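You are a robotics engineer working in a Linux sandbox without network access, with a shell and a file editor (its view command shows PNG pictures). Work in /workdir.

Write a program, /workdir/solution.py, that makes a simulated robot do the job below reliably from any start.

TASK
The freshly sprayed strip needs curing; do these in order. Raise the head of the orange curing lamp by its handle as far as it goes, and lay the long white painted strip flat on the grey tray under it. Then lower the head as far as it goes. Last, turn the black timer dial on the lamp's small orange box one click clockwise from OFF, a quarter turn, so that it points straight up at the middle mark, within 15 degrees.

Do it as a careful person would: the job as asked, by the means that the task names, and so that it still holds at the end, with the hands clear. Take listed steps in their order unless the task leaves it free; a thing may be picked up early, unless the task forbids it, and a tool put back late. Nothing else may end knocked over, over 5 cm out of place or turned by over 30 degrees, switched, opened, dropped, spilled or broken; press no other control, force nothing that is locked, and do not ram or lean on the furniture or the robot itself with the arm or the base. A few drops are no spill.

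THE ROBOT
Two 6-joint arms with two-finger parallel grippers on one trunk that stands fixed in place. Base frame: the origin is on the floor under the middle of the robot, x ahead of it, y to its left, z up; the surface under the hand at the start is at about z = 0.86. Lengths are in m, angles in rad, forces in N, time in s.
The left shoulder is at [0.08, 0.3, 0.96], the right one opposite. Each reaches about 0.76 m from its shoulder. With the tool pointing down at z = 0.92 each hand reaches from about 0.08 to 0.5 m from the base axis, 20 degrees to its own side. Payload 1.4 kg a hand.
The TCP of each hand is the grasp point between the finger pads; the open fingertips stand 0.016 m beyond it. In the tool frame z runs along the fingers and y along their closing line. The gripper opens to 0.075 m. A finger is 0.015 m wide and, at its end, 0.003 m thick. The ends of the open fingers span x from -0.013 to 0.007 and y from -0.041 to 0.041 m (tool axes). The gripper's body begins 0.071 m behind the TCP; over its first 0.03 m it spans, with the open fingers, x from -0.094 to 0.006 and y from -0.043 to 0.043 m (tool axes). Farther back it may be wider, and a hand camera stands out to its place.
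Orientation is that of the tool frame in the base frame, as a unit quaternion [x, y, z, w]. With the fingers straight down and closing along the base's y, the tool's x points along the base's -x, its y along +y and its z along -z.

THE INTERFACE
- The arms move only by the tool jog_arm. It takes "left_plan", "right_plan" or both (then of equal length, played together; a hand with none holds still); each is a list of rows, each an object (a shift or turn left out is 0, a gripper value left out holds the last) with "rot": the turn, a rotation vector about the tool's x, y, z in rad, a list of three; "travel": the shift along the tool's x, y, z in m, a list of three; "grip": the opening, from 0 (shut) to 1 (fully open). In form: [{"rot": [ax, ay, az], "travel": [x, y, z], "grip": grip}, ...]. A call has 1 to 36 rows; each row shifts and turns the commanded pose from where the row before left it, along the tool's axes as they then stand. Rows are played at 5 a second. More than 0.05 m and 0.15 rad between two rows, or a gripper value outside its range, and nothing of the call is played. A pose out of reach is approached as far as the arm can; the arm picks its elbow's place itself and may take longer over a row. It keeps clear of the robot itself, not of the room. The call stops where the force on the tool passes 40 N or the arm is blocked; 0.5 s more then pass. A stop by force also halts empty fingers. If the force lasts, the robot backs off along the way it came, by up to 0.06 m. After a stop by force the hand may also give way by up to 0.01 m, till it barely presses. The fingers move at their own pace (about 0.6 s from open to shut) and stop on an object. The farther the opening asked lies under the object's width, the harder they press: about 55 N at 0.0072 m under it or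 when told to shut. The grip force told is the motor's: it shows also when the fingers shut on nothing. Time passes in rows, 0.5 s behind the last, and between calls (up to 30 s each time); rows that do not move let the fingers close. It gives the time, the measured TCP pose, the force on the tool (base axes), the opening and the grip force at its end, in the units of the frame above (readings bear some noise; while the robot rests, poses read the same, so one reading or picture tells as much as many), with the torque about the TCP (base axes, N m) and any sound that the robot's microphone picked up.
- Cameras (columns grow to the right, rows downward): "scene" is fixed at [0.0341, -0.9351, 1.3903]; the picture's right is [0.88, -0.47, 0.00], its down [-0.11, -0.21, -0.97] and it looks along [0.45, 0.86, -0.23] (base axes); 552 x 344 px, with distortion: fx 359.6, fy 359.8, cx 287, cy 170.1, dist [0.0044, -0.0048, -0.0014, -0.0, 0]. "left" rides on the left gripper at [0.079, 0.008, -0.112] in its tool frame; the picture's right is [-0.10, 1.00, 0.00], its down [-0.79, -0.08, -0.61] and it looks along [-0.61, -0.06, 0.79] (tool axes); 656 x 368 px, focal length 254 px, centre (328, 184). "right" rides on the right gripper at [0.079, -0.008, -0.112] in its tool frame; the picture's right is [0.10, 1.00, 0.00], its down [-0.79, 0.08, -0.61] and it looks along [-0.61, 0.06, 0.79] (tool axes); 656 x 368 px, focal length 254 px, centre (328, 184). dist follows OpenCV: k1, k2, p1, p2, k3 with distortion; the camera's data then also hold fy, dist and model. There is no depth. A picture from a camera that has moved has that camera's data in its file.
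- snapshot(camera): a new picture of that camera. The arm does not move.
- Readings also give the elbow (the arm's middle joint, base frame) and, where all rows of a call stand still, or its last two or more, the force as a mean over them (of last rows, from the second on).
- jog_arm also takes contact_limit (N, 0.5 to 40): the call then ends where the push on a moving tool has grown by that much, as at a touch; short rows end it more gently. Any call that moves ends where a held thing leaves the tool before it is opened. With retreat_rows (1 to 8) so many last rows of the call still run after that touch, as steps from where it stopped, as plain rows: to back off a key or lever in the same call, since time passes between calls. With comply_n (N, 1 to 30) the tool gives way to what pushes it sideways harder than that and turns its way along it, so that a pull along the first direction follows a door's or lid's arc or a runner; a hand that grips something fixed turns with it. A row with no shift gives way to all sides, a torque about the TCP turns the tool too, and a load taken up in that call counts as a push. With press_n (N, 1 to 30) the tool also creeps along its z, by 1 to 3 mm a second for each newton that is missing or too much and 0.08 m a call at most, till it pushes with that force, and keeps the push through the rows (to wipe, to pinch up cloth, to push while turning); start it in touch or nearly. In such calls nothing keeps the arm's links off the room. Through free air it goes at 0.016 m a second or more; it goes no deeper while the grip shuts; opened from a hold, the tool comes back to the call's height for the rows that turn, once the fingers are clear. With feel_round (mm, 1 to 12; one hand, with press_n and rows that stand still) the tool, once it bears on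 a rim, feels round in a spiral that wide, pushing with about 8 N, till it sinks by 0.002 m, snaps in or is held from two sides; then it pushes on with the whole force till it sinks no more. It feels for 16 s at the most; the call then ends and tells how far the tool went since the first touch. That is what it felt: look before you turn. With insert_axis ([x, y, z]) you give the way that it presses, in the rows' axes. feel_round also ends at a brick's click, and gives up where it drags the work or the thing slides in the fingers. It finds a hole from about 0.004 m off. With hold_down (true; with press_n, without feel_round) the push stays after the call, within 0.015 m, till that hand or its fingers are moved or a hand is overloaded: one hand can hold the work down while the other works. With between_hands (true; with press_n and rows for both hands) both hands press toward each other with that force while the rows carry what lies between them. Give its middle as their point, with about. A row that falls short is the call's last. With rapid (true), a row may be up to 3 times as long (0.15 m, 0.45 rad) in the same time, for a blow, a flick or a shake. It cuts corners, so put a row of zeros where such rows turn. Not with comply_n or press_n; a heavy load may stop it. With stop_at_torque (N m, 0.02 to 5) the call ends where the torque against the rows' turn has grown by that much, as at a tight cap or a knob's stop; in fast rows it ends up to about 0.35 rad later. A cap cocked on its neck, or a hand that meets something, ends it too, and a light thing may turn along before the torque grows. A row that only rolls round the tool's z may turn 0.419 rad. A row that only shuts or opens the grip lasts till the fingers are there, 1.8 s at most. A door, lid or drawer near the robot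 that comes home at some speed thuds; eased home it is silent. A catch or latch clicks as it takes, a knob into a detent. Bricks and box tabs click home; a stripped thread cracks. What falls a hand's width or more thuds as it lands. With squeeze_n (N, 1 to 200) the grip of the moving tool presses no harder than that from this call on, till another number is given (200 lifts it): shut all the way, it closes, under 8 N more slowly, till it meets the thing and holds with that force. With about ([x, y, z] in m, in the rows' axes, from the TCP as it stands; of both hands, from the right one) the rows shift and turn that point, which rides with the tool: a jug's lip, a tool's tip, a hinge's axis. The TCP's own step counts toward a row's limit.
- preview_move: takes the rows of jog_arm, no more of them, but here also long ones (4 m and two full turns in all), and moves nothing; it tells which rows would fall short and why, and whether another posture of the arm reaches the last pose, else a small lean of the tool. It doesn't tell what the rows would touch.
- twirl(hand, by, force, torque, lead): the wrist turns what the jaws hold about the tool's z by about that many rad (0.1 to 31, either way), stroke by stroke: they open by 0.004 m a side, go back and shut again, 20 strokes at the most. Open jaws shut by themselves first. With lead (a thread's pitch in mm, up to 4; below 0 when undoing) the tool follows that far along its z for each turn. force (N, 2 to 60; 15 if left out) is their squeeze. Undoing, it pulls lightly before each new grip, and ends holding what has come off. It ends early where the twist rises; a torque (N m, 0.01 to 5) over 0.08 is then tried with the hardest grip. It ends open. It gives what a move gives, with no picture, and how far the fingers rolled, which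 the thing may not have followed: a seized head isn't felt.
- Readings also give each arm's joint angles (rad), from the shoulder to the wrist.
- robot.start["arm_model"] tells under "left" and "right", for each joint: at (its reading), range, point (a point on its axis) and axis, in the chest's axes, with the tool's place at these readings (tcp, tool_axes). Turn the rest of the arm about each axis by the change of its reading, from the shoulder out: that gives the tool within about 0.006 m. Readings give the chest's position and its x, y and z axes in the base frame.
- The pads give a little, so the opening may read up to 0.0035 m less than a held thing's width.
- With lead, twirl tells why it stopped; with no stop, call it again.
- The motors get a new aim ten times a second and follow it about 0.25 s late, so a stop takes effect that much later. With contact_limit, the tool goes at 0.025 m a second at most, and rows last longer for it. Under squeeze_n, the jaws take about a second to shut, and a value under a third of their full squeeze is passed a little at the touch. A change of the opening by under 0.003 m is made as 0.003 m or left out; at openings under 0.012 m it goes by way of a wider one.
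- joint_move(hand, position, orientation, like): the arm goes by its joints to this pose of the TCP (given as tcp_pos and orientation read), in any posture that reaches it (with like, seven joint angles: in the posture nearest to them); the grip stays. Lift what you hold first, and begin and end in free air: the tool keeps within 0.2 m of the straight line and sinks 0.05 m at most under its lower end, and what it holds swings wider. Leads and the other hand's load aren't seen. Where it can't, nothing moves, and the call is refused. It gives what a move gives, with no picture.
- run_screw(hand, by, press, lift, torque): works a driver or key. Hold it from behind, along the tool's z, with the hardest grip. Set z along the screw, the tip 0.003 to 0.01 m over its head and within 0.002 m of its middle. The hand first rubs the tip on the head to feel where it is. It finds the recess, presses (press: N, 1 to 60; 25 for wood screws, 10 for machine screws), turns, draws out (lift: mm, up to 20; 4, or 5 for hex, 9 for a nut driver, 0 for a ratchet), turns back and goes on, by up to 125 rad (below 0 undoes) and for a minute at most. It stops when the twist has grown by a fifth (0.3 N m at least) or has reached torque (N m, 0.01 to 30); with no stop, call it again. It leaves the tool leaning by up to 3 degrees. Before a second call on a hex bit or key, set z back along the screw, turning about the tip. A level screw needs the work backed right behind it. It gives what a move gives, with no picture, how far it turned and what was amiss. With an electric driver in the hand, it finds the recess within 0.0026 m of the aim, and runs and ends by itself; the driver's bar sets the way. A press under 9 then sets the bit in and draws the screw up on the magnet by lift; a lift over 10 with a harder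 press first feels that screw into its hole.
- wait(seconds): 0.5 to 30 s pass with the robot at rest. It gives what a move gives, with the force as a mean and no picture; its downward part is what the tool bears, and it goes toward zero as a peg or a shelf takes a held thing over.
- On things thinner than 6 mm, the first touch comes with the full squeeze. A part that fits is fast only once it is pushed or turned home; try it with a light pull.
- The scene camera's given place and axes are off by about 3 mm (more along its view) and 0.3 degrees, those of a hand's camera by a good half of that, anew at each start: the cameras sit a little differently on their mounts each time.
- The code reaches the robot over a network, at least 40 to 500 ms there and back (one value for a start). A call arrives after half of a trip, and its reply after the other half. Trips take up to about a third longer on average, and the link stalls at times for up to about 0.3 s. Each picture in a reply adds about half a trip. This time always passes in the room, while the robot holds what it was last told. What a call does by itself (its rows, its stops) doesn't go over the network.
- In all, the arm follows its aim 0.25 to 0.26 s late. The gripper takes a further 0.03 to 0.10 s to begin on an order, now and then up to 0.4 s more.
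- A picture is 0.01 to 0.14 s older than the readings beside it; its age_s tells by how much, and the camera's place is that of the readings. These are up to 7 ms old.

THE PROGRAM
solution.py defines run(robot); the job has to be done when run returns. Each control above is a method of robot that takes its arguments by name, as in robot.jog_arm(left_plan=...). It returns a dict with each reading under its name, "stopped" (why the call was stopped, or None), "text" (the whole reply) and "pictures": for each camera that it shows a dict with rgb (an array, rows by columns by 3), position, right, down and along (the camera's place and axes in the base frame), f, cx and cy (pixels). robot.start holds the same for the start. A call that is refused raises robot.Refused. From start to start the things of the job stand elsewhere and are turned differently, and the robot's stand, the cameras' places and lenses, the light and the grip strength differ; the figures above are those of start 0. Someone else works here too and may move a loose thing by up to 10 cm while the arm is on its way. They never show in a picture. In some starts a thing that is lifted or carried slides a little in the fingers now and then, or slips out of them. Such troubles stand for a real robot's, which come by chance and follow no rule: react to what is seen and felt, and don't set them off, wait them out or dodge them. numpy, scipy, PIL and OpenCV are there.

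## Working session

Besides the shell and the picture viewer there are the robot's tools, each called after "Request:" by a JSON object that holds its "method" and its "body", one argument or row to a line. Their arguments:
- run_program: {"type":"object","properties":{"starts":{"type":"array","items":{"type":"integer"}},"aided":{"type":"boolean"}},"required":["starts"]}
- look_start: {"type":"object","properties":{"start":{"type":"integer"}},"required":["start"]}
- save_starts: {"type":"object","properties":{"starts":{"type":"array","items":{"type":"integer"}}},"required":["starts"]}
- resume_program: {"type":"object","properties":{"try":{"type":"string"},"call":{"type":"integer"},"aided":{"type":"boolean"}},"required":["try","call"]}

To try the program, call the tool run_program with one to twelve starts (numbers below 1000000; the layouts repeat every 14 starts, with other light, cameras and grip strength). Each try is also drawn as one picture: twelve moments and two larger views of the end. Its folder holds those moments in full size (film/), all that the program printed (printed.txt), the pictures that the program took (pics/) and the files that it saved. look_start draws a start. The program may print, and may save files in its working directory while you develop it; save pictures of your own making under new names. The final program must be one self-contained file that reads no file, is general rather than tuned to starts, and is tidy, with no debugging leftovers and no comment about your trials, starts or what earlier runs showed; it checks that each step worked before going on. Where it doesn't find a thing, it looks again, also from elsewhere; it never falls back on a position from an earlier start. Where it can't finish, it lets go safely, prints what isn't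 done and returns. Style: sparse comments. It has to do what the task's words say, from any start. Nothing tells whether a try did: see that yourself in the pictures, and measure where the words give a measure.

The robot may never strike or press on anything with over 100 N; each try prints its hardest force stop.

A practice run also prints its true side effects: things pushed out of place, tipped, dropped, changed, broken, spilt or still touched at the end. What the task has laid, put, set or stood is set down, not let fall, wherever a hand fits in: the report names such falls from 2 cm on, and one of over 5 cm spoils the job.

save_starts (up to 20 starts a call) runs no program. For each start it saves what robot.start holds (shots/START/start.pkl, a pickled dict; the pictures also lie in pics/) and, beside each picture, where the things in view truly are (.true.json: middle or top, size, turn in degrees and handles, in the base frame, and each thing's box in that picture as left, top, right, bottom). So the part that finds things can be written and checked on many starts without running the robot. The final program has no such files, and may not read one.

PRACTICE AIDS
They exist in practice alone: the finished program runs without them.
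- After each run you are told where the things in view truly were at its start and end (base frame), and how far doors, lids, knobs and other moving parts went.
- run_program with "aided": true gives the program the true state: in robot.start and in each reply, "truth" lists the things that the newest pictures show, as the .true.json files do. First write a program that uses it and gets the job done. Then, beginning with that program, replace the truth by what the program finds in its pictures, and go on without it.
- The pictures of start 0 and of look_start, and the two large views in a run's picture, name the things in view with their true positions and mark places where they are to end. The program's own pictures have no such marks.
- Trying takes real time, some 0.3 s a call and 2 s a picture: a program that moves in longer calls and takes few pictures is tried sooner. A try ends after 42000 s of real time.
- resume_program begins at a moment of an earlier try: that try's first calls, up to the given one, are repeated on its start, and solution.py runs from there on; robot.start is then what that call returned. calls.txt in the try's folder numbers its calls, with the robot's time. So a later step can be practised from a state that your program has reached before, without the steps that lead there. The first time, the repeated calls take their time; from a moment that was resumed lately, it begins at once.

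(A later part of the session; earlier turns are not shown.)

```bash
cd /workdir/dev && cat summ.py | head -40; python3 summ.py 026 | cut -c1-260; cat /workdir/runs/026_start*/printed.txt | head
```

```text
import sys,glob,re
for f in sorted(glob.glob(f'/workdir/runs/{sys.argv[1]}_start*/dev.txt')):
    if len(sys.argv)>2 and f.split('/')[3].split('start')[1] not in sys.argv[2:]: continue
    out=[];last=None
    for l in open(f):
        l=re.sub(r'\s+',' ',l).strip()
        if l.startswith('>>'):
            n=l[3:]
            if n in('heave',): out.append('h')
            elif n in('push_strip','shove_strip','free_strip','read_dial','move_head'): out.append(n.split('_')[0].upper())
            elif n=='find_strip': last='f'
        elif l.startswith('hold'):
            m=re.match(r'hold \[ ?(\S+).*tilt (\d+)',l);out.append('carry(%.0f,%s)'%(float(m[1]),m[2]))
        elif 'TAKE FAILED' in l: out.append('TAKEFAIL')
        elif l.startswith('dial'): out.append('%.0f'%float(l.split()[1]))
        elif l.startswith('Stopped'): out.append(l)
        elif l.startswith('pic'):
            w=l.split()
            if w[3]=='FAIL' and w[4]!='None' and int(w[1])>5: out.append('!%s:%s %s %s'%(w[1],w[2],w[4],w[6]))
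            elif w[2]=='strip' and w[3]=='OK' and last=='f':
                v=[float(x) for x in re.findall(r'-?\d+\.\d*',l[l.index('['):])];out.append('[%s: %.0f %.0f %.0f %.0f°]'%(w[1],*v[:4]));last=None
        elif re.match(r'[lr] t',l):
            m=re.search(r'w\d+\.\d (.+)',l)
            if m and len(m[1])>3: out.append('*' if out[-1]=='h' else '<'+m[1][:70]+'>')
    print(f.split('/')[3][4:],' '.join(out))
start38 MOVE h * h !6:mixer q0.64 s3 [6: -109 460 10 -33°] carry(-9,31) [10: -203 125 9 -89°] carry(-10,35) [14: -97 10 24 84°] PUSH [16: -1 10 24 -90°] MOVE h h [20: -1 10 24 -90°] READ 0 READ 90
start39 MOVE h h !6:mixer q0.79 s1 [6: -2 435 9 13°] carry(-48,40) [10: -204 101 9 -89°] carry(-25,39) [14: -103 18 24 77°] PUSH [16: -1 16 24 -90°] MOVE h h [21: -1 16 24 -90°] READ -2 READ 88
start40 MOVE h * h * [6: -60 373 10 6°] carry(-113,40) [10: -208 98 9 -86°] carry(-26,39) [14: -104 17 24 77°] PUSH [16: -3 15 24 -90°] MOVE h h [21: -3 14 24 -90°] READ -2 READ 87
start41 MOVE h h h * [6: -76 444 10 38°] carry(-11,32) [10: -205 121 9 -89°] carry(-9,35) [14: -98 5 24 84°] PUSH [16: -2 5 24 -90°] MOVE h h [20: -1 5 24 -90°] READ -2 READ 88
start42 MOVE h h [6: -88 457 9 -40°] carry(4,30) [10: -204 138 9 -89°] carry(-6,31) [14: -86 7 24 88°] PUSH [16: -1 7 24 -90°] MOVE h h [20: -1 7 24 -90°] READ -2 READ 92
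start43 MOVE h h h h * [6: -104 460 9 2°] carry(-6,27) [10: -202 110 9 -89°] carry(-5,29) [14: -54 -2 24 -92°] PUSH [16: -3 -1 24 -90°] MOVE !18:lamp q0.51 s4 h h [21: -2 -1 24 -90°] READ 2 READ 88
start44 MOVE h * h [6: -89 426 9 -10°] carry(-12,33) <stopped in row 6 (left hand): the held thing left the tool; the comman> [10: -116 442 9 -24°] carry(-12,32) <stopped in row 5 (left hand): the held thing left the tool; the comman> [14: -136 450 9 -36°] car
start45 MOVE h h [6: -108 474 9 33°] carry(-10,31) !9:mixer q0.59 s0 [10: -201 121 9 -90°] carry(-6,32) [14: -90 4 24 87°] PUSH [16: -0 4 24 -90°] MOVE h h [20: -0 4 24 -90°] READ 2 READ 88
start46 MOVE h * h * h * [6: -66 439 9 -36°] carry(-10,32) [10: -204 120 9 -89°] carry(-7,33) [14: -95 8 24 86°] PUSH [16: -1 8 24 -90°] MOVE h h [20: -1 8 24 -90°] READ 2 READ 90
start47 MOVE h * h [6: -137 460 10 15°] carry(-18,35) [10: -210 131 9 -89°] carry(-41,40) [14: -106 18 24 73°] PUSH [16: -0 12 24 -90°] MOVE h h [20: -1 12 24 -90°] READ 2 READ 90
start48 MOVE h * h * [6: -21 454 10 17°] carry(-19,34) !8:strip q0.71 s15 !9:strip q0.73 s17 TAKEFAIL [10: -101 478 10 17°] carry(-8,28) [15: -202 114 9 -89°] carry(-12,34) [19: -93 4 24 86°] PUSH [21: -0 4 24 -90°] MOVE h h [25: -0 4 24 -90°] READ 0 READ 88
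start49 MOVE h * h * h * h * h * h * h * h * h * h * [6: -46 471 9 -6°] carry(-26,36) <stopped in row 7 (left hand): the held thing left the tool; the comman> [10: -137 472 9 -43°] carry(-14,34) !11:mixer q0.00 s0 !12:lamp q0.61 s0 !13:lamp q0.57 s0 [14: -210 
```

View /workdir/runs/026_start44/film.png

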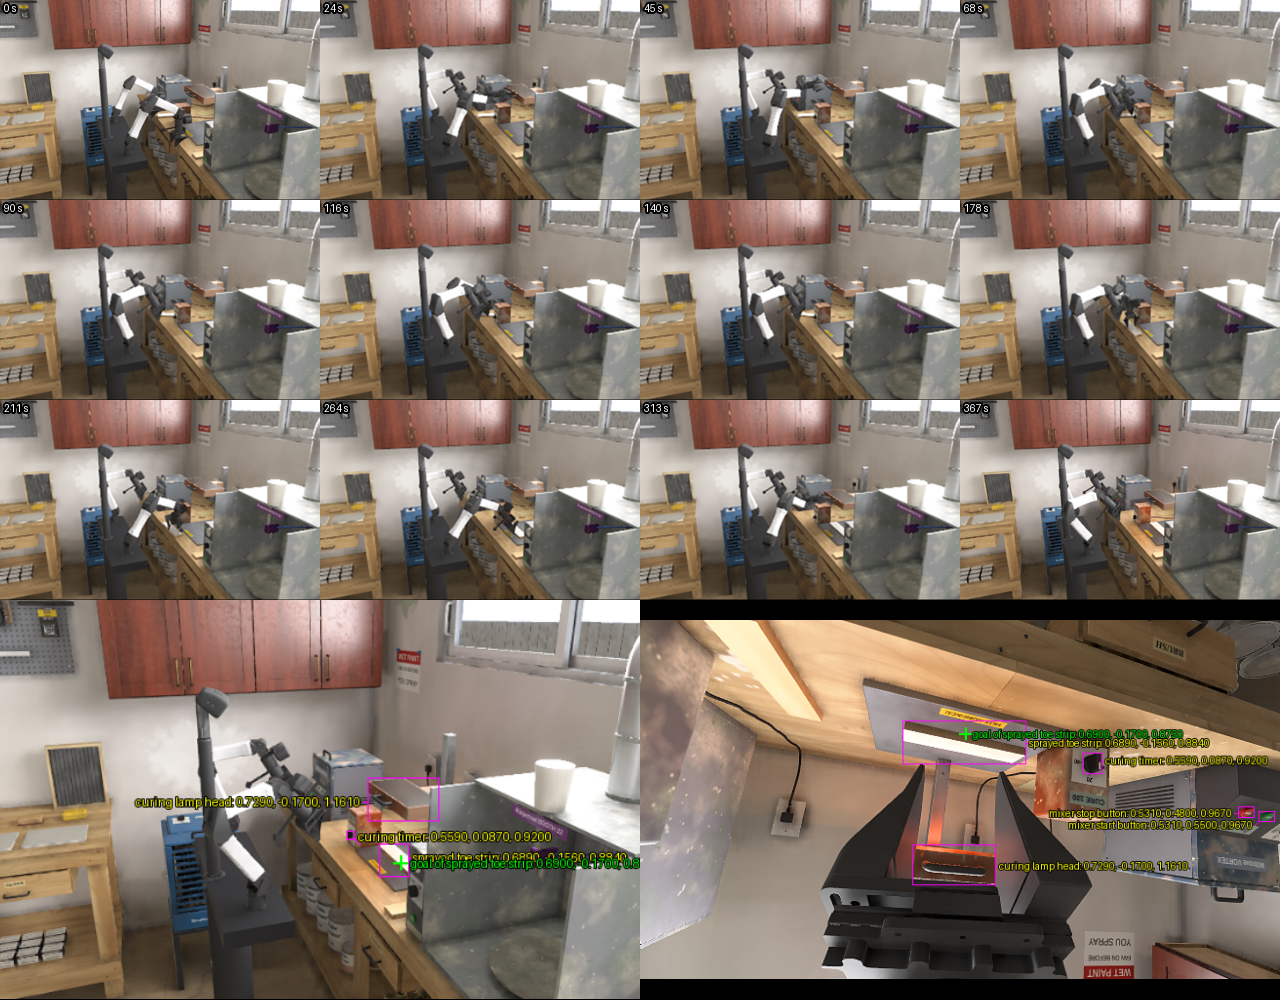

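```bash
cd /workdir/dev && python3 summ.py 026 44 49 | fold -w 220; sed -n '/move_head/,/find_strip/p' /workdir/runs/026_start49/dev.txt | head -52 | cut -c1-200
```

```text
start44 MOVE h * h [6: -89 426 9 -10°] carry(-12,33) <stopped in row 6 (left hand): the held thing left the tool; the comman> [10: -116 442 9 -24°] carry(-12,32) <stopped in row 5 (left hand): the held thing left the too
l; the comman> [14: -136 450 9 -36°] carry(-12,32) [18: -205 129 9 -89°] carry(-32,40) [22: -102 16 24 77°] PUSH [24: 1 14 24 -90°] MOVE h h [28: 0 14 24 -91°] READ -2 READ 88
start49 MOVE h * h * h * h * h * h * h * h * h * h * [6: -46 471 9 -6°] carry(-26,36) <stopped in row 7 (left hand): the held thing left the tool; the comman> [10: -137 472 9 -43°] carry(-14,34) !11:mixer q0.00 s0 !12:la
mp q0.61 s0 !13:lamp q0.57 s0 [14: -210 122 9 -90°] carry(-45,40) [18: -106 16 24 72°] PUSH [20: -2 10 24 -90°] MOVE h h [24: -2 10 24 -90°] READ 0 READ 88
>> move_head
  r t9.4 n3 at [-400.7  -75.5  225.4] lag [ 0.4  0.8 -3.7] [-0.2  0.1  0.3] F [-0.4 -1.2 -1.7] w45.0  
  r t11.4 n7 at [-263.    -1.6  316.9] lag [-3.2 -1.6 -3. ] [ 0.4  0.6 -0.1] F [-1.8 -1.7 -4. ] w45.0  
    pic 3 lamp OK q0.95 n116 s4 [ 687.5 -168.9  861.1] [0.1]
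    pic 3 head OK q0.99 n69 s2 [55.] []
  r t16.6 n16 at [-168.3  -24.   339.1] lag [-3.4  0.2 -0.8] [-0.   0.5 -0.3] F [-3.4 -1.8 -0.2] w45.0  
    pic 4 lamp OK q0.95 n79 s2 [ 691.1 -169.2  862. ] [-0.]
    pic 4 head OK q0.97 n32 s1 [55.1] []
  r t18.1 n2 at [-149.6  -25.3  342.5] lag [-2.9 -0.7  2.9] [ 0.4 -0.1 -0.4] F [-4.6 -2.2 -1.3] w45.0  
  r t19.5 n4 at [-119.   -25.2  342.6] lag [-3.9 -0.8  2.8] [ 0.1 -0.2 -0.2] F [-5.8 -3.  -2.3] w45.0  
  r t20.5 n2 at [-114.7  -23.1  340.2] lag [-3.7  0.4  3. ] [ 0.2 -0.1 -0. ] F [-3.7 -2.5 -1.3] w45.0  
  r t21.9 n3 at [-113.3  -22.8  339.8] lag [-2.3  0.7  2.6] [ 0.2 -0.1 -0.2] F [ 0.8  0.8 -0.2] w13.6  
>> heave
  r t24.8 n29 at [-114.2  -22.4  340.2] lag [  5.2   2.3 -78. ] [-0.2  4.1 -2. ] F [ 1.4  0.6 -1.3] w13.6 stopped in row 12 (right hand): the force on the tool passed its limit at 4 
  r t25.7 n2 at [-114.6  -22.2  340.7] lag [  3.5   1.9 -23.1] [-0.4  2.6 -1. ] F [ 6.6  3.5 -1.9] w13.6  
>> heave
  r t28.8 n29 at [-114.2  -22.6  340.8] lag [  5.3   2.2 -77.5] [-0.3  3.3 -1.1] F [ 2.7 -0.2 -0.8] w13.6 stopped in row 13 (right hand): the arm was blocked; the commanded pose is  
  r t29.8 n2 at [-114.1  -23.4  340.9] lag [  4.    0.6 -23.6] [-0.4  2.9 -1.1] F [-1.5 -0.9 -5.4] w13.6  
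>> heave
  r t32.3 n29 at [-114.4  -22.6  341.1] lag [  4.6   1.6 -77.1] [-0.2  3.2 -0.8] F [ 3.  -0.4  0.1] w13.7 stopped in row 10 (right hand): the arm was blocked; the commanded pose is  
  r t33.3 n2 at [-114.9  -22.   341.4] lag [  2.8   1.5 -23.3] [-0.4  2.6 -0.8] F [ 0.7 -1.1 -4.2] w13.6  
>> heave
  r t35.6 n30 at [-114.9  -22.4  346.8] lag [  3.8   1.3 -71.1] [-0.3  1.7 -0.1] F [-2.8 -1.9 -2.9] w13.7 stopped in row 9 (right hand): the arm was blocked; the commanded pose is n 
  r t36.6 n2 at [-114.2  -22.8  346.8] lag [  3.3   0.2 -23.5] [-0.4  1.6 -0.1] F [-6.4 -4.4 -7.1] w13.6  
>> heave
  r t38.8 n29 at [-116.8  -21.3  362.9] lag [  1.7   2.  -54.8] [-0.1 -0.5  1.6] F [-4.7 -3.  -2.4] w13.8 stopped in row 9 (right hand): the arm was blocked; the commanded pose is n 
  r t39.8 n2 at [-114.3  -22.9  363.2] lag [  3.1  -0.3 -22.6] [-0.3  2.  -1.1] F [-5.8 -4.8 -6.8] w13.7  
>> heave
  r t41.6 n26 at [-115.1  -21.9  363.8] lag [  2.9   1.  -53.7] [ 0.1  2.4 -1.2] F [-0.8 -0.8 -3.6] w13.7 stopped in row 7 (right hand): the force on the tool passed its limit at 40 
  r t42.6 n2 at [-114.8  -22.4  364. ] lag [  2.5   0.1 -22.6] [-0.   2.3 -1.2] F [-1.4 -1.4 -4.5] w13.7  
>> heave
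  r t45.0 n26 at [-116.   -22.4  376.8] lag [  2.4   0.8 -40.8] [-0.2  0.3  0.6] F [-9.2 -5.7 -5.4] w13.8 stopped in row 9 (right hand): the arm was blocked; the commanded pose is n 
  r t46.0 n2 at [-115.1  -23.   376.9] lag [  2.9  -0.1 -22.5] [-0.1  1.2 -0.9] F [-6.6 -4.9 -8.3] w13.7  
>> heave
  r t48.2 n24 at [-117.4  -21.9  388.6] lag [  1.2   1.5 -28.9] [-0.1 -0.8  1.1] F [-6.7 -4.2 -5.3] w13.9 stopped in row 9 (right hand): the arm was blocked; the commanded pose is n 
  r t49.3 n2 at [-115.1  -22.9  389.6] lag [  3.    0.  -21.4] [ 0.   1.6 -1.7] F [-11.8  -5.9  -9.9] w13.7  
>> heave
  r t51.6 n22 at [-116.9  -22.1  394.1] lag [  1.5   1.  -23.3] [ 0.   1.2 -0.6] F [-9.2 -6.2 -7.5] w13.8 stopped in row 9 (right hand): the force on the tool passed its limit at 40 
  r t52.6 n2 at [-115.5  -23.3  395.3] lag [  2.7  -0.4 -21.2] [ 0.1  2.3 -1.5] F [-8.3 -3.9 -7.9] w13.7  
>> heave
  r t54.7 n21 at [-116.6  -22.2  394.8] lag [  1.4   0.6 -22.7] [ 0.3  3.1 -1.4] F [ 0.8 -0.7 -0.9] w13.8 stopped in row 8 (right hand): the force on the tool passed its limit at 40 
  r t55.6 n2 at [-116.   -23.2  395.3] lag [  2.3  -0.2 -21.8] [-0.2  2.1 -1.6] F [-3.1 -3.3 -5.3] w13.7  
  r t57.0 n3 at [-117.6  -22.8  410.4] lag [ 1.2  0.6 -6.6] [-0.3 -0.6 -0.2] F [ 0.   0.4 -2.5] w44.9  
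  r t58.2 n3 at [-172.1  -24.7  419.8] lag [ 1.8 -0.7  4. ] [ 0.1 -2.6  0.8] F [4.1 3.  2.1] w44.8  
    pic 5 lamp OK q0.90 n82 s1 [ 690.3 -169.1  860.8] [0.]
    pic 5 head OK q1.00 n26 s3 [-0.3] []
  r t63.5 n16 at [-402.3  -76.1  229. ] lag [-0.7 -0.3 -0.2] [-0.3 -0.1 -0.2] F [2.7 1.3 2.1] w44.8  
>> find_strip
>> move_head
  r t222.0 n3 at [-404.4  -76.4  232. ] lag [-1.   0.5 -0.4] [-0.5  0.2 -0.1] F [ 0.5 -0.6  2.3] w45.0  
  r t224.0 n7 at [-264.3   -1.6  317.7] lag [-4.5 -1.7 -2.1] [ 0.   0.8 -0.2] F [-3.1 -2.9 -4. ] w45.0  
    pic 21 lamp OK q0.95 n115 s3 [ 689.2 -169.8  861. ] [-0.2]
```

```bash
cd /workdir/dev && cat heaves.py; python3 heaves.py 026 | cut -c1-250; python3 heaves.py 025 | cut -c1-250; python3 heaves.py 020 | cut -c1-250
```

```text
import glob,re,sys
for f in sorted(sum((glob.glob(f'/workdir/runs/{r}_start*/dev.txt') for r in sys.argv[1:]),[]),key=lambda f:(int(f.split('/')[3].split('start')[1])%14,f)):
    L=open(f).read().split('\n');out=[];n=0;lamp=None
    for i,l in enumerate(L):
        if ' lamp OK' in l and n==0: lamp=re.findall(r'-?\d+\.\d*',l[l.index('['):])[:2]
        if l.startswith('>> find_strip'): break
        if l.startswith('>> heave'):
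            n+=1;l=L[i+1]
            v=[float(x) for x in re.findall(r'-?\d+\.\d*',l[l.index('at'):])]
            m=re.search(r'row (\d+).*: the (\w)',l)
            out.append('%.0f%s'%(v[2],{'f':'F','a':'B'}[m[2]]+m[1] if m else ''))
    print(f.split('/')[3],int(f.split('/')[3].split('start')[1])%14,lamp,' '.join(out))
026_start42 0 ['642.1', '-222.2'] 396 397
026_start43 1 ['591.5', '-215.7'] 391 394 396 396F13
026_start44 2 ['689.3', '-163.3'] 396F22 398
026_start45 3 ['641.', '-215.6'] 396 396
026_start46 4 ['641.5', '-221.4'] 394F24 396F13 396F12
026_start47 5 ['692.3', '-167.1'] 395F22 396
026_start48 6 ['641.8', '-167.7'] 396F22 396F13
026_start49 7 ['691.1', '-169.2'] 340F12 341B13 341B10 347B9 363B9 364F7 377B9 389B9 394F9 395F8
026_start38 10 ['641.6', '-220.'] 394F23 395
026_start39 11 ['690.3', '-218.'] 397 397
026_start40 12 ['690.4', '-216.7'] 394F23 395F13
026_start41 13 ['641.8', '-212.1'] 391 396 396F12
025_start28 0 ['642.8', '-222.3'] 396 397
025_start29 1 ['589.7', '-216.6'] 396 396
025_start30 2 ['691.', '-162.1'] 394F22 394F13
025_start31 3 ['640.3', '-217.3'] 356F17 357F12 397 397F12
025_start32 4 ['641.8', '-221.1'] 397F23 398
025_start33 5 ['692.6', '-168.1'] 341F13 341B12 343B10 350B9 356B9 375B9 377F7 388B9 396B9 396F8
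025_start34 6 ['639.', '-167.5'] 396 396F13
025_start35 7 ['692.6', '-170.'] 396F23 396
025_start26 12 ['690.7', '-216.'] 343F14 347F13 347B11 349B9 370B9 386B10 396B10 396F10
025_start27 13 ['646.6', '-209.1'] 392 391F14
020_start14 0 ['644.7', '-218.6'] 395
020_start15 1 ['590.5', '-217.2'] 396
020_start16 2 ['688.', '-164.5'] 340F13 340F12 340B11 342B10 342B10 346B10 351F10 352B10 352B10 354B10 356B10 360B10 361B10 364B10 370F10 373B10 375B10 382B11 386B10 387B10 386F7 390B10 393F10
020_start19 5 ['692.', '-167.9'] 395F22 396F12
020_start20 6 ['642.1', '-166.'] 393F24 394F11 394F12
020_start24 10 ['640.4', '-219.6'] 394F24 395F12
020_start25 11 ['690.4', '-217.7'] 342F13 344F13 350F12 354B11 354B10 358B10 359B10 360B10 360B10 360B10 362B11 368B11 369B10 378B11 383B11 384B10 385B11 397F13 397B11
```

Request:
{"method": "run_program", "body": {
  "starts": [50,51,58,61,63,67,68,72,75,77,81,82]
}}

```text
start 50: the program ran to its end; ended at 278 s after 142 calls; force stops 2, the hardest at 40 N; side effects: none; picture: runs/027_start50/film.png
truly, at the start (base frame, m): curing lamp head middle [0.729, -0.17, 1.206], slid to 0.055 (shut 0.0, open 0.1); sprayed toe strip middle [0.59, 0.285, 0.869], turned -170.0 degrees; curing tray top [0.69, -0.17, 0.875], turned -90.0 degrees; curing timer middle [0.559, 0.087, 0.92], turned to -0.0 degrees (shut 0.0, open 180.0); bare filler strip middle [0.61, -0.51, 0.869], turned -180.0 degrees; brush drawer middle [0.623, 0.15, 0.674], slid to 0.0 (shut 0.0, open 0.32); standoff drawer middle [0.623, -0.45, 0.674], slid to 0.0 (shut 0.0, open 0.32); curing lamp middle [0.73, -0.114, 1.127], turned -90.0 degrees; booth fan switch middle [0.479, -0.663, 1.025], turned to 0.0 degrees (shut 0.0, open 90.0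); paint mixer middle [0.69, 0.57, 0.995], turned -90.0 degrees
truly, at the end (base frame, m): curing lamp head middle [0.729, -0.17, 1.161], slid to 0.1 (shut 0.0, open 0.1); sprayed toe strip middle [0.688, -0.157, 0.884], turned 90.0 degrees; curing tray top [0.69, -0.17, 0.875], turned -90.0 degrees; curing timer middle [0.559, 0.087, 0.92], turned to 88.6 degrees (shut 0.0, open 180.0)
truly, parts that move: curing lamp head slides from 0 (shut) to 100 (open) mm: 55 at the start, 0.2 to 100 on the way, 100 at the end; curing timer turns from 0 (shut) to 180 (open) degrees: -0 at the start, -0 to 88.8 on the way, 88.6 at the end; brush drawer slides from 0 (shut) to 320 (open) mm: 0 at the start, 0 to 0 on the way, 0 at the end; standoff drawer slides from 0 (shut) to 320 (open) mm: 0 at the start, 0 to 0 on the way, 0 at the end; booth fan switch turns from 0 (shut) to 90 (open) degrees: 0 at the start, 0 to 0 on the way, 0 at the end; mixer stop button slides from 0 (shut) to 4 (open) mm: -0 at the start, -0 to -0 on the way, -0 at the end; mixer start button slides from 0 (shut) to 4 (open) mm: -0 at the start, -0 to -0 on the way, -0 at the end; paint mixer lid turns from 0 (shut) to 100 (open) degrees: -0 at the start, -0 to -0 on the way, -0 at the end

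start 51: the program ran to its end; ended at 279 s after 143 calls; force stops 1, the hardest at 40 N; side effects: none; picture: runs/027_start51/film.png
truly, at the start (base frame, m): curing lamp head middle [0.629, -0.17, 1.206], slid to 0.055 (shut 0.0, open 0.1); sprayed toe strip middle [0.5, 0.274, 0.869], turned 35.0 degrees; curing tray top [0.59, -0.17, 0.875], turned -90.0 degrees; curing timer middle [0.459, 0.087, 0.92], turned to -0.0 degrees (shut 0.0, open 180.0); mixer stop button middle [0.431, 0.48, 0.967], slid to -0.0 (shut 0.0, open 0.004); bare filler strip middle [0.51, -0.51, 0.869], turned -180.0 degrees; mixer start button middle [0.431, 0.55, 0.967], slid to -0.0 (shut 0.0, open 0.004); standoff drawer middle [0.523, -0.45, 0.674], slid to 0.0 (shut 0.0, open 0.32); brush drawer middle [0.523, 0.15, 0.674], slid to 0.0 (shut 0.0, open 0.32); curing lamp middle [0.63, -0.114, 1.127], turned -90.0 degrees; paint mixer middle [0.59, 0.57, 0.995], turned -90.0 degrees; mix time dial middle [0.442, 0.67, 0.988], turned to 60.0 degrees (shut 0.0, open 120.0); booth fan switch middle [0.379, -0.663, 1.025], turned to 0.0 degrees (shut 0.0, open 90.0); paint mixer lid middle [0.628, 0.57, 1.14], turned to -0.0 degrees (shut 0.0, open 100.0)
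truly, at the end (base frame, m): curing lamp head middle [0.629, -0.17, 1.161], slid to 0.1 (shut 0.0, open 0.1); sprayed toe strip middle [0.589, -0.169, 0.884], turned -90.0 degrees; curing tray top [0.59, -0.17, 0.875], turned -90.0 degrees; curing timer middle [0.459, 0.087, 0.92], turned to 88.5 degrees (shut 0.0, open 180.0); bare filler strip middle [0.51, -0.51, 0.869], turned -180.0 degrees; curing lamp middle [0.63, -0.114, 1.127], turned -90.0 degrees; booth fan switch middle [0.379, -0.663, 1.025], turned to 0.0 degrees (shut 0.0, open 90.0)
truly, parts that move: curing lamp head slides from 0 (shut) to 100 (open) mm: 55 at the start, 0 to 100 on the way, 100 at the end; curing timer turns from 0 (shut) to 180 (open) degrees: -0 at the start, -0 to 88.8 on the way, 88.5 at the end; mixer stop button slides from 0 (shut) to 4 (open) mm: -0 at the start, -0 to -0 on the way, -0 at the end; mixer start button slides from 0 (shut) to 4 (open) mm: -0 at the start, -0 to -0 on the way, -0 at the end; standoff drawer slides from 0 (shut) to 320 (open) mm: 0 at the start, 0 to 0 on the way, 0 at the end; brush drawer slides from 0 (shut) to 320 (open) mm: 0 at the start, 0 to 0 on the way, 0 at the end; mix time dial turns from 0 (shut) to 120 (open) degrees: 60 at the start, 60 to 60 on the way, 60 at the end; booth fan switch turns from 0 (shut) to 90 (open) degrees: 0 at the start, 0 to 0 on the way, 0 at the end

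start 58: the program ran to its end; ended at 300 s after 159 calls; force stops 5, the hardest at 40 N; side effects: none; picture: runs/027_start58/film.png
truly, at the start (base frame, m): curing lamp head middle [0.729, -0.17, 1.206], slid to 0.055 (shut 0.0, open 0.1); sprayed toe strip middle [0.6, 0.257, 0.869], turned -10.0 degrees; curing tray top [0.69, -0.17, 0.875], turned -90.0 degrees; curing timer middle [0.559, 0.087, 0.92], turned to -0.0 degrees (shut 0.0, open 180.0); bare filler strip middle [0.61, -0.51, 0.869], turned -180.0 degrees; brush drawer middle [0.623, 0.15, 0.674], slid to 0.0 (shut 0.0, open 0.32); standoff drawer middle [0.623, -0.45, 0.674], slid to 0.0 (shut 0.0, open 0.32); spray button middle [0.485, -0.663, 0.93], slid to -0.0 (shut 0.0, open 0.004); booth fan switch middle [0.479, -0.663, 1.025], turned to 0.0 degrees (shut 0.0, open 90.0); curing lamp middle [0.73, -0.114, 1.127], turned -90.0 degrees; paint mixer middle [0.69, 0.57, 0.995], turned -90.0 degrees
truly, at the end (base frame, m): curing lamp head middle [0.729, -0.171, 1.161], slid to 0.1 (shut 0.0, open 0.1); sprayed toe strip middle [0.69, -0.16, 0.884], turned -90.0 degrees; curing tray top [0.69, -0.171, 0.875], turned -90.0 degrees; curing timer middle [0.559, 0.086, 0.92], turned to 88.4 degrees (shut 0.0, open 180.0)
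truly, parts that move: curing lamp head slides from 0 (shut) to 100 (open) mm: 55 at the start, 0 to 100 on the way, 100 at the end; curing timer turns from 0 (shut) to 180 (open) degrees: -0 at the start, -0 to 88.7 on the way, 88.4 at the end; brush drawer slides from 0 (shut) to 320 (open) mm: 0 at the start, 0 to 0 on the way, 0 at the end; standoff drawer slides from 0 (shut) to 320 (open) mm: 0 at the start, 0 to 0 on the way, 0 at the end; spray button slides from 0 (shut) to 4 (open) mm: -0 at the start, -0 to -0 on the way, -0 at the end; booth fan switch turns from 0 (shut) to 90 (open) degrees: 0 at the start, 0 to 0 on the way, 0 at the end; mixer stop button slides from 0 (shut) to 4 (open) mm: -0 at the start, -0 to -0 on the way, -0 at the end; mixer start button slides from 0 (shut) to 4 (open) mm: -0 at the start, -0 to -0 on the way, -0 at the end

start 61: the program ran to its end; ended at 321 s after 166 calls; force stops 3, the hardest at 40 N; side effects: none; picture: runs/027_start61/film.png
truly, at the start (base frame, m): curing lamp head middle [0.729, -0.17, 1.206], slid to 0.055 (shut 0.0, open 0.1); sprayed toe strip middle [0.552, 0.29, 0.869], turned 15.0 degrees; curing tray top [0.69, -0.17, 0.875], turned -90.0 degrees; curing timer middle [0.559, 0.087, 0.92], turned to -0.0 degrees (shut 0.0, open 180.0); bare filler strip middle [0.61, -0.51, 0.869], turned -180.0 degrees; standoff drawer middle [0.623, -0.45, 0.674], slid to 0.0 (shut 0.0, open 0.32); brush drawer middle [0.623, 0.15, 0.674], slid to 0.0 (shut 0.0, open 0.32); spray button middle [0.485, -0.663, 0.93], slid to -0.0 (shut 0.0, open 0.004); booth fan switch middle [0.479, -0.663, 1.025], turned to 0.0 degrees (shut 0.0, open 90.0); curing lamp middle [0.73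, -0.114, 1.127], turned -90.0 degrees; paint mixer middle [0.69, 0.57, 0.995], turned -90.0 degrees
truly, at the end (base frame, m): curing lamp head middle [0.729, -0.17, 1.161], slid to 0.1 (shut 0.0, open 0.1); sprayed toe strip middle [0.686, -0.154, 0.884], turned -89.0 degrees; curing tray top [0.69, -0.17, 0.875], turned -90.0 degrees; curing timer middle [0.559, 0.087, 0.92], turned to 88.5 degrees (shut 0.0, open 180.0)
truly, parts that move: curing lamp head slides from 0 (shut) to 100 (open) mm: 55 at the start, 0.4 to 100 on the way, 100 at the end; curing timer turns from 0 (shut) to 180 (open) degrees: -0 at the start, -0 to 88.7 on the way, 88.5 at the end; standoff drawer slides from 0 (shut) to 320 (open) mm: 0 at the start, 0 to 0 on the way, 0 at the end; brush drawer slides from 0 (shut) to 320 (open) mm: 0 at the start, 0 to 0 on the way, 0 at the end; spray button slides from 0 (shut) to 4 (open) mm: -0 at the start, -0 to -0 on the way, -0 at the end; booth fan switch turns from 0 (shut) to 90 (open) degrees: 0 at the start, 0 to 0 on the way, 0 at the end; mixer stop button slides from 0 (shut) to 4 (open) mm: -0 at the start, -0 to -0 on the way, -0 at the end; mixer start button slides from 0 (shut) to 4 (open) mm: -0 at the start, -0 to -0 on the way, -0 at the end

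start 63: the program ran to its end; ended at 231 s after 135 calls; force stops 2, the hardest at 40 N; side effects: none; picture: runs/027_start63/film.png
truly, at the start (base frame, m): curing lamp head middle [0.729, -0.17, 1.206], slid to 0.055 (shut 0.0, open 0.1); sprayed toe strip middle [0.643, 0.301, 0.869], turned 174.0 degrees; curing tray top [0.69, -0.17, 0.875], turned -90.0 degrees; curing timer middle [0.559, 0.087, 0.92], turned to -0.0 degrees (shut 0.0, open 180.0); mixer stop button middle [0.531, 0.48, 0.967], slid to -0.0 (shut 0.0, open 0.004); mixer start button middle [0.531, 0.55, 0.967], slid to -0.0 (shut 0.0, open 0.004); bare filler strip middle [0.61, -0.51, 0.869], turned -180.0 degrees; brush drawer middle [0.623, 0.15, 0.674], slid to 0.0 (shut 0.0, open 0.32); standoff drawer middle [0.623, -0.45, 0.674], slid to 0.0 (shut 0.0, open 0.32); spray button middle [0.485, -0.663, 0.93], slid to -0.0 (shut 0.0, open 0.004); booth fan switch middle [0.479, -0.663, 1.025], turned to 0.0 degrees (shut 0.0, open 90.0); curing lamp middle [0.73, -0.114, 1.127], turned -90.0 degrees; paint mixer middle [0.69, 0.57, 0.995], turned -90.0 degrees; mix time dial middle [0.542, 0.67, 0.988], turned to 60.0 degrees (shut 0.0, open 120.0)
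truly, at the end (base frame, m): curing lamp head middle [0.729, -0.17, 1.161], slid to 0.1 (shut 0.0, open 0.1); sprayed toe strip middle [0.687, -0.157, 0.884], turned 90.0 degrees; curing tray top [0.69, -0.17, 0.875], turned -90.0 degrees; curing timer middle [0.559, 0.087, 0.92], turned to 88.5 degrees (shut 0.0, open 180.0); mixer stop button middle [0.531, 0.48, 0.967], slid to -0.0 (shut 0.0, open 0.004); mixer start button middle [0.531, 0.55, 0.967], slid to -0.0 (shut 0.0, open 0.004)
truly, parts that move: curing lamp head slides from 0 (shut) to 100 (open) mm: 55 at the start, 0 to 100 on the way, 100 at the end; curing timer turns from 0 (shut) to 180 (open) degrees: -0 at the start, -0 to 88.7 on the way, 88.5 at the end; mixer stop button slides from 0 (shut) to 4 (open) mm: -0 at the start, -0 to -0 on the way, -0 at the end; mixer start button slides from 0 (shut) to 4 (open) mm: -0 at the start, -0 to -0 on the way, -0 at the end; brush drawer slides from 0 (shut) to 320 (open) mm: 0 at the start, 0 to 0 on the way, 0 at the end; standoff drawer slides from 0 (shut) to 320 (open) mm: 0 at the start, 0 to 0 on the way, 0 at the end; spray button slides from 0 (shut) to 4 (open) mm: -0 at the start, -0 to -0 on the way, -0 at the end; booth fan switch turns from 0 (shut) to 90 (open) degrees: 0 at the start, 0 to 0 on the way, 0 at the end

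start 67: the program ran to its end; ended at 265 s after 150 calls; force stops 1, the hardest at 40 N; side effects: none; picture: runs/027_start67/film.png
truly, at the start (base frame, m): curing lamp head middle [0.729, -0.22, 1.206], slid to 0.055 (shut 0.0, open 0.1); sprayed toe strip middle [0.687, 0.215, 0.869], turned -167.0 degrees; curing tray top [0.69, -0.22, 0.875], turned -90.0 degrees; curing timer middle [0.559, 0.037, 0.92], turned to -0.0 degrees (shut 0.0, open 180.0); bare filler strip middle [0.61, -0.56, 0.869], turned -180.0 degrees; brush drawer middle [0.623, 0.1, 0.674], slid to 0.0 (shut 0.0, open 0.32); standoff drawer middle [0.623, -0.5, 0.674], slid to 0.0 (shut 0.0, open 0.32); curing lamp middle [0.73, -0.164, 1.127], turned -90.0 degrees; paint mixer middle [0.69, 0.52, 0.995], turned -90.0 degrees; spray button middle [0.485, -0.713, 0.93], slid to -0.0 (shut 0.0, open 0.004); booth fan switch middle [0.479, -0.713, 1.025], turned to 0.0 degrees (shut 0.0, open 90.0)
truly, at the end (base frame, m): curing lamp head middle [0.729, -0.22, 1.161], slid to 0.1 (shut 0.0, open 0.1); sprayed toe strip middle [0.689, -0.207, 0.884], turned 90.0 degrees; curing tray top [0.69, -0.22, 0.875], turned -90.0 degrees; curing timer middle [0.559, 0.037, 0.92], turned to 87.7 degrees (shut 0.0, open 180.0)
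truly, parts that move: curing lamp head slides from 0 (shut) to 100 (open) mm: 55 at the start, 0 to 100 on the way, 100 at the end; curing timer turns from 0 (shut) to 180 (open) degrees: -0 at the start, -0 to 88.1 on the way, 87.7 at the end; brush drawer slides from 0 (shut) to 320 (open) mm: 0 at the start, 0 to 0 on the way, 0 at the end; standoff drawer slides from 0 (shut) to 320 (open) mm: 0 at the start, 0 to 0 on the way, 0 at the end; spray button slides from 0 (shut) to 4 (open) mm: -0 at the start, -0 to -0 on the way, -0 at the end; booth fan switch turns from 0 (shut) to 90 (open) degrees: 0 at the start, 0 to 0 on the way, 0 at the end; mixer stop button slides from 0 (shut) to 4 (open) mm: -0 at the start, -0 to -0 on the way, -0 at the end; mixer start button slides from 0 (shut) to 4 (open) mm: -0 at the start, -0 to -0 on the way, -0 at the end

start 68: the program ran to its end; ended at 247 s after 138 calls; force stops 2, the hardest at 40 N; side effects: none; picture: runs/027_start68/film.png
truly, at the start (base frame, m): curing lamp head middle [0.729, -0.22, 1.206], slid to 0.055 (shut 0.0, open 0.1); sprayed toe strip middle [0.63, 0.154, 0.869], turned -174.0 degrees; curing tray top [0.69, -0.22, 0.875], turned -90.0 degrees; curing timer middle [0.559, 0.037, 0.92], turned to -0.0 degrees (shut 0.0, open 180.0); mixer stop button middle [0.531, 0.43, 0.967], slid to -0.0 (shut 0.0, open 0.004); mixer start button middle [0.531, 0.5, 0.967], slid to -0.0 (shut 0.0, open 0.004); bare filler strip middle [0.61, -0.56, 0.869], turned -180.0 degrees; brush drawer middle [0.623, 0.1, 0.674], slid to 0.0 (shut 0.0, open 0.32); mix time dial middle [0.542, 0.62, 0.988], turned to 60.0 degrees (shut 0.0, open 120.0); standoff drawer middle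 [0.623, -0.5, 0.674], slid to 0.0 (shut 0.0, open 0.32); curing lamp middle [0.73, -0.164, 1.127], turned -90.0 degrees; paint mixer middle [0.69, 0.52, 0.995], turned -90.0 degrees; spray button middle [0.485, -0.713, 0.93], slid to -0.0 (shut 0.0, open 0.004); booth fan switch middle [0.479, -0.713, 1.025], turned to 0.0 degrees (shut 0.0, open 90.0)
truly, at the end (base frame, m): curing lamp head middle [0.729, -0.22, 1.161], slid to 0.1 (shut 0.0, open 0.1); sprayed toe strip middle [0.686, -0.201, 0.884], turned 90.0 degrees; curing tray top [0.69, -0.22, 0.875], turned -90.0 degrees; curing timer middle [0.559, 0.037, 0.92], turned to 89.9 degrees (shut 0.0, open 180.0); mixer stop button middle [0.531, 0.43, 0.967], slid to -0.0 (shut 0.0, open 0.004); mixer start button middle [0.531, 0.5, 0.967], slid to -0.0 (shut 0.0, open 0.004)
truly, parts that move: curing lamp head slides from 0 (shut) to 100 (open) mm: 55 at the start, 0 to 100 on the way, 100 at the end; curing timer turns from 0 (shut) to 180 (open) degrees: -0 at the start, -0 to 90.1 on the way, 89.9 at the end; mixer stop button slides from 0 (shut) to 4 (open) mm: -0 at the start, -0 to -0 on the way, -0 at the end; mixer start button slides from 0 (shut) to 4 (open) mm: -0 at the start, -0 to -0 on the way, -0 at the end; brush drawer slides from 0 (shut) to 320 (open) mm: 0 at the start, 0 to 0 on the way, 0 at the end; mix time dial turns from 0 (shut) to 120 (open) degrees: 60 at the start, 60 to 60 on the way, 60 at the end; standoff drawer slides from 0 (shut) to 320 (open) mm: 0 at the start, 0 to 0 on the way, 0 at the end; spray button slides from 0 (shut) to 4 (open) mm: -0 at the start, -0 to -0 on the way, -0 at the end

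start 72: the program ran to its end; ended at 259 s after 143 calls; force stops 4, the hardest at 40 N; side effects: none; picture: runs/027_start72/film.png
truly, at the start (base frame, m): curing lamp head middle [0.729, -0.17, 1.206], slid to 0.055 (shut 0.0, open 0.1); sprayed toe strip middle [0.6, 0.257, 0.869], turned -10.0 degrees; curing timer middle [0.559, 0.087, 0.92], turned to -0.0 degrees (shut 0.0, open 180.0); bare filler strip middle [0.61, -0.51, 0.869], turned -180.0 degrees; brush drawer middle [0.623, 0.15, 0.674], slid to 0.0 (shut 0.0, open 0.32); standoff drawer middle [0.623, -0.45, 0.674], slid to 0.0 (shut 0.0, open 0.32); curing lamp middle [0.73, -0.114, 1.127], turned -90.0 degrees; paint mixer middle [0.69, 0.57, 0.995], turned -90.0 degrees; mix time dial middle [0.542, 0.67, 0.988], turned to 60.0 degrees (shut 0.0, open 120.0)
truly, at the end (base frame, m): curing lamp head middle [0.729, -0.17, 1.161], slid to 0.1 (shut 0.0, open 0.1); sprayed toe strip middle [0.689, -0.158, 0.884], turned -90.0 degrees; curing tray top [0.69, -0.17, 0.875], turned -90.0 degrees; curing timer middle [0.559, 0.087, 0.92], turned to 87.9 degrees (shut 0.0, open 180.0); mixer stop button middle [0.531, 0.48, 0.967], slid to -0.0 (shut 0.0, open 0.004)
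truly, parts that move: curing lamp head slides from 0 (shut) to 100 (open) mm: 55 at the start, 2 to 100 on the way, 100 at the end; curing timer turns from 0 (shut) to 180 (open) degrees: -0 at the start, -0 to 88 on the way, 87.9 at the end; brush drawer slides from 0 (shut) to 320 (open) mm: 0 at the start, 0 to 0 on the way, 0 at the end; standoff drawer slides from 0 (shut) to 320 (open) mm: 0 at the start, 0 to 0 on the way, 0 at the end; mix time dial turns from 0 (shut) to 120 (open) degrees: 60 at the start, 60 to 60 on the way, 60 at the end; mixer stop button slides from 0 (shut) to 4 (open) mm: -0 at the start, -0 to -0 on the way, -0 at the end; mixer start button slides from 0 (shut) to 4 (open) mm: -0 at the start, -0 to -0 on the way, -0 at the end; paint mixer lid turns from 0 (shut) to 100 (open) degrees: -0 at the start, -0 to -0 on the way, -0 at the end

start 75: the program ran to its end; ended at 232 s after 136 calls; force stops 2, the hardest at 40 N; side effects: none; picture: runs/027_start75/film.png
truly, at the start (base frame, m): curing lamp head middle [0.729, -0.17, 1.206], slid to 0.055 (shut 0.0, open 0.1); sprayed toe strip middle [0.552, 0.29, 0.869], turned 15.0 degrees; curing tray top [0.69, -0.17, 0.875], turned -90.0 degrees; curing timer middle [0.559, 0.087, 0.92], turned to -0.0 degrees (shut 0.0, open 180.0); mixer stop button middle [0.531, 0.48, 0.967], slid to -0.0 (shut 0.0, open 0.004); mixer start button middle [0.531, 0.55, 0.967], slid to -0.0 (shut 0.0, open 0.004); bare filler strip middle [0.61, -0.51, 0.869], turned -180.0 degrees; standoff drawer middle [0.623, -0.45, 0.674], slid to 0.0 (shut 0.0, open 0.32); brush drawer middle [0.623, 0.15, 0.674], slid to 0.0 (shut 0.0, open 0.32); curing lamp middle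 [0.73, -0.114, 1.127], turned -90.0 degrees; paint mixer middle [0.69, 0.57, 0.995], turned -90.0 degrees; mix time dial middle [0.542, 0.67, 0.988], turned to 60.0 degrees (shut 0.0, open 120.0)
truly, at the end (base frame, m): curing lamp head middle [0.729, -0.17, 1.161], slid to 0.1 (shut 0.0, open 0.1); sprayed toe strip middle [0.687, -0.158, 0.884], turned -90.0 degrees; curing tray top [0.69, -0.17, 0.875], turned -90.0 degrees; curing timer middle [0.559, 0.087, 0.92], turned to 89.0 degrees (shut 0.0, open 180.0); mixer stop button middle [0.531, 0.48, 0.967], slid to -0.0 (shut 0.0, open 0.004); mixer start button middle [0.531, 0.55, 0.967], slid to -0.0 (shut 0.0, open 0.004)
truly, parts that move: curing lamp head slides from 0 (shut) to 100 (open) mm: 55 at the start, 0.1 to 100 on the way, 100 at the end; curing timer turns from 0 (shut) to 180 (open) degrees: -0 at the start, -0 to 89.3 on the way, 89 at the end; mixer stop button slides from 0 (shut) to 4 (open) mm: -0 at the start, -0 to -0 on the way, -0 at the end; mixer start button slides from 0 (shut) to 4 (open) mm: -0 at the start, -0 to -0 on the way, -0 at the end; standoff drawer slides from 0 (shut) to 320 (open) mm: 0 at the start, 0 to 0 on the way, 0 at the end; brush drawer slides from 0 (shut) to 320 (open) mm: 0 at the start, 0 to 0 on the way, 0 at the end; mix time dial turns from 0 (shut) to 120 (open) degrees: 60 at the start, 60 to 60 on the way, 60 at the end; paint mixer lid turns from 0 (shut) to 100 (open) degrees: -0 at the start, -0 to -0 on the way, -0 at the end

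start 77: the program ran to its end; ended at 336 s after 189 calls; force stops 2, the hardest at 40 N; side effects: none; picture: runs/027_start77/film.png
truly, at the start (base frame, m): curing lamp head middle [0.729, -0.17, 1.206], slid to 0.055 (shut 0.0, open 0.1); sprayed toe strip middle [0.643, 0.301, 0.869], turned 174.0 degrees; curing tray top [0.69, -0.17, 0.875], turned -90.0 degrees; curing timer middle [0.559, 0.087, 0.92], turned to -0.0 degrees (shut 0.0, open 180.0); mixer stop button middle [0.531, 0.48, 0.967], slid to -0.0 (shut 0.0, open 0.004); mixer start button middle [0.531, 0.55, 0.967], slid to -0.0 (shut 0.0, open 0.004); bare filler strip middle [0.61, -0.51, 0.869], turned -180.0 degrees; brush drawer middle [0.623, 0.15, 0.674], slid to 0.0 (shut 0.0, open 0.32); standoff drawer middle [0.623, -0.45, 0.674], slid to 0.0 (shut 0.0, open 0.32); spray button middle [0.485, -0.663, 0.93], slid to -0.0 (shut 0.0, open 0.004); booth fan switch middle [0.479, -0.663, 1.025], turned to 0.0 degrees (shut 0.0, open 90.0); curing lamp middle [0.73, -0.114, 1.127], turned -90.0 degrees; paint mixer middle [0.69, 0.57, 0.995], turned -90.0 degrees; mix time dial middle [0.542, 0.67, 0.988], turned to 60.0 degrees (shut 0.0, open 120.0)
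truly, at the end (base frame, m): curing lamp head middle [0.73, -0.17, 1.161], slid to 0.1 (shut 0.0, open 0.1); sprayed toe strip middle [0.685, -0.161, 0.884], turned 90.0 degrees; curing tray top [0.691, -0.17, 0.875], turned -90.0 degrees; curing timer middle [0.559, 0.087, 0.92], turned to 89.8 degrees (shut 0.0, open 180.0); mixer stop button middle [0.531, 0.48, 0.967], slid to -0.0 (shut 0.0, open 0.004); mixer start button middle [0.531, 0.55, 0.967], slid to -0.0 (shut 0.0, open 0.004)
truly, parts that move: curing lamp head slides from 0 (shut) to 100 (open) mm: 55 at the start, 0.4 to 100 on the way, 100 at the end; curing timer turns from 0 (shut) to 180 (open) degrees: -0 at the start, -0 to 90 on the way, 89.8 at the end; mixer stop button slides from 0 (shut) to 4 (open) mm: -0 at the start, -0 to -0 on the way, -0 at the end; mixer start button slides from 0 (shut) to 4 (open) mm: -0 at the start, -0 to -0 on the way, -0 at the end; brush drawer slides from 0 (shut) to 320 (open) mm: 0 at the start, 0 to 0 on the way, 0 at the end; standoff drawer slides from 0 (shut) to 320 (open) mm: 0 at the start, 0 to 0 on the way, 0 at the end; spray button slides from 0 (shut) to 4 (open) mm: -0 at the start, -0 to -0 on the way, -0 at the end; booth fan switch turns from 0 (shut) to 90 (open) degrees: 0 at the start, 0 to 0 on the way, 0 at the end

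start 81: the program ran to its end; ended at 305 s after 146 calls; force stops 2, the hardest at 40 N; side effects: none; picture: runs/027_start81/film.png
truly, at the start (base frame, m): curing lamp head middle [0.729, -0.22, 1.206], slid to 0.055 (shut 0.0, open 0.1); sprayed toe strip middle [0.687, 0.215, 0.869], turned -167.0 degrees; curing timer middle [0.559, 0.037, 0.92], turned to -0.0 degrees (shut 0.0, open 180.0); mixer stop button middle [0.531, 0.43, 0.967], slid to -0.0 (shut 0.0, open 0.004); mixer start button middle [0.531, 0.5, 0.967], slid to -0.0 (shut 0.0, open 0.004); bare filler strip middle [0.61, -0.56, 0.869], turned -180.0 degrees; mix time dial middle [0.542, 0.62, 0.988], turned to 60.0 degrees (shut 0.0, open 120.0); brush drawer middle [0.623, 0.1, 0.674], slid to 0.0 (shut 0.0, open 0.32); standoff drawer middle [0.623, -0.5, 0.674], slid to 0.0 (shut 0.0, open 0.32); curing lamp middle [0.73, -0.164, 1.127], turned -90.0 degrees; paint mixer middle [0.69, 0.52, 0.995], turned -90.0 degrees; booth fan switch middle [0.479, -0.713, 1.025], turned to 0.0 degrees (shut 0.0, open 90.0)
truly, at the end (base frame, m): curing lamp head middle [0.73, -0.22, 1.161], slid to 0.1 (shut 0.0, open 0.1); sprayed toe strip middle [0.689, -0.204, 0.884], turned 90.0 degrees; curing tray top [0.69, -0.22, 0.875], turned -90.0 degrees; curing timer middle [0.559, 0.036, 0.92], turned to 88.3 degrees (shut 0.0, open 180.0); mixer stop button middle [0.531, 0.43, 0.967], slid to -0.0 (shut 0.0, open 0.004); mixer start button middle [0.531, 0.5, 0.967], slid to -0.0 (shut 0.0, open 0.004)
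truly, parts that move: curing lamp head slides from 0 (shut) to 100 (open) mm: 55 at the start, 0 to 100 on the way, 100 at the end; curing timer turns from 0 (shut) to 180 (open) degrees: -0 at the start, -0 to 88.5 on the way, 88.3 at the end; mixer stop button slides from 0 (shut) to 4 (open) mm: -0 at the start, -0 to -0 on the way, -0 at the end; mixer start button slides from 0 (shut) to 4 (open) mm: -0 at the start, -0 to -0 on the way, -0 at the end; mix time dial turns from 0 (shut) to 120 (open) degrees: 60 at the start, 60 to 60 on the way, 60 at the end; brush drawer slides from 0 (shut) to 320 (open) mm: 0 at the start, 0 to 0 on the way, 0 at the end; standoff drawer slides from 0 (shut) to 320 (open) mm: 0 at the start, 0 to 0 on the way, 0 at the end; booth fan switch turns from 0 (shut) to 90 (open) degrees: 0 at the start, 0 to 0 on the way, 0 at the end

start 82: the program ran to its end; ended at 248 s after 137 calls; force stops 2, the hardest at 40 N; side effects: none; picture: runs/027_start82/film.png
truly, at the start (base frame, m): curing lamp head middle [0.729, -0.22, 1.206], slid to 0.055 (shut 0.0, open 0.1); sprayed toe strip middle [0.63, 0.154, 0.869], turned -174.0 degrees; curing tray top [0.69, -0.22, 0.875], turned -90.0 degrees; curing timer middle [0.559, 0.037, 0.92], turned to -0.0 degrees (shut 0.0, open 180.0); bare filler strip middle [0.61, -0.56, 0.869], turned -180.0 degrees; brush drawer middle [0.623, 0.1, 0.674], slid to 0.0 (shut 0.0, open 0.32); standoff drawer middle [0.623, -0.5, 0.674], slid to 0.0 (shut 0.0, open 0.32); curing lamp middle [0.73, -0.164, 1.127], turned -90.0 degrees; paint mixer middle [0.69, 0.52, 0.995], turned -90.0 degrees; booth fan switch middle [0.479, -0.713, 1.025], turned to 0.0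 degrees (shut 0.0, open 90.0)
truly, at the end (base frame, m): curing lamp head middle [0.729, -0.22, 1.161], slid to 0.1 (shut 0.0, open 0.1); sprayed toe strip middle [0.688, -0.203, 0.884], turned 90.0 degrees; curing tray top [0.69, -0.22, 0.875], turned -90.0 degrees; curing timer middle [0.559, 0.037, 0.92], turned to 88.0 degrees (shut 0.0, open 180.0); mixer stop button middle [0.531, 0.43, 0.967], slid to -0.0 (shut 0.0, open 0.004)
truly, parts that move: curing lamp head slides from 0 (shut) to 100 (open) mm: 55 at the start, 0.1 to 100 on the way, 100 at the end; curing timer turns from 0 (shut) to 180 (open) degrees: -0 at the start, -0 to 88.3 on the way, 88 at the end; brush drawer slides from 0 (shut) to 320 (open) mm: 0 at the start, 0 to 0 on the way, 0 at the end; standoff drawer slides from 0 (shut) to 320 (open) mm: 0 at the start, 0 to 0 on the way, 0 at the end; booth fan switch turns from 0 (shut) to 90 (open) degrees: 0 at the start, 0 to 0 on the way, 0 at the end; mixer stop button slides from 0 (shut) to 4 (open) mm: -0 at the start, -0 to -0 on the way, -0 at the end; mixer start button slides from 0 (shut) to 4 (open) mm: -0 at the start, -0 to -0 on the way, -0 at the end; paint mixer lid turns from 0 (shut) to 100 (open) degrees: -0 at the start, -0 to -0 on the way, -0 at the end
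```

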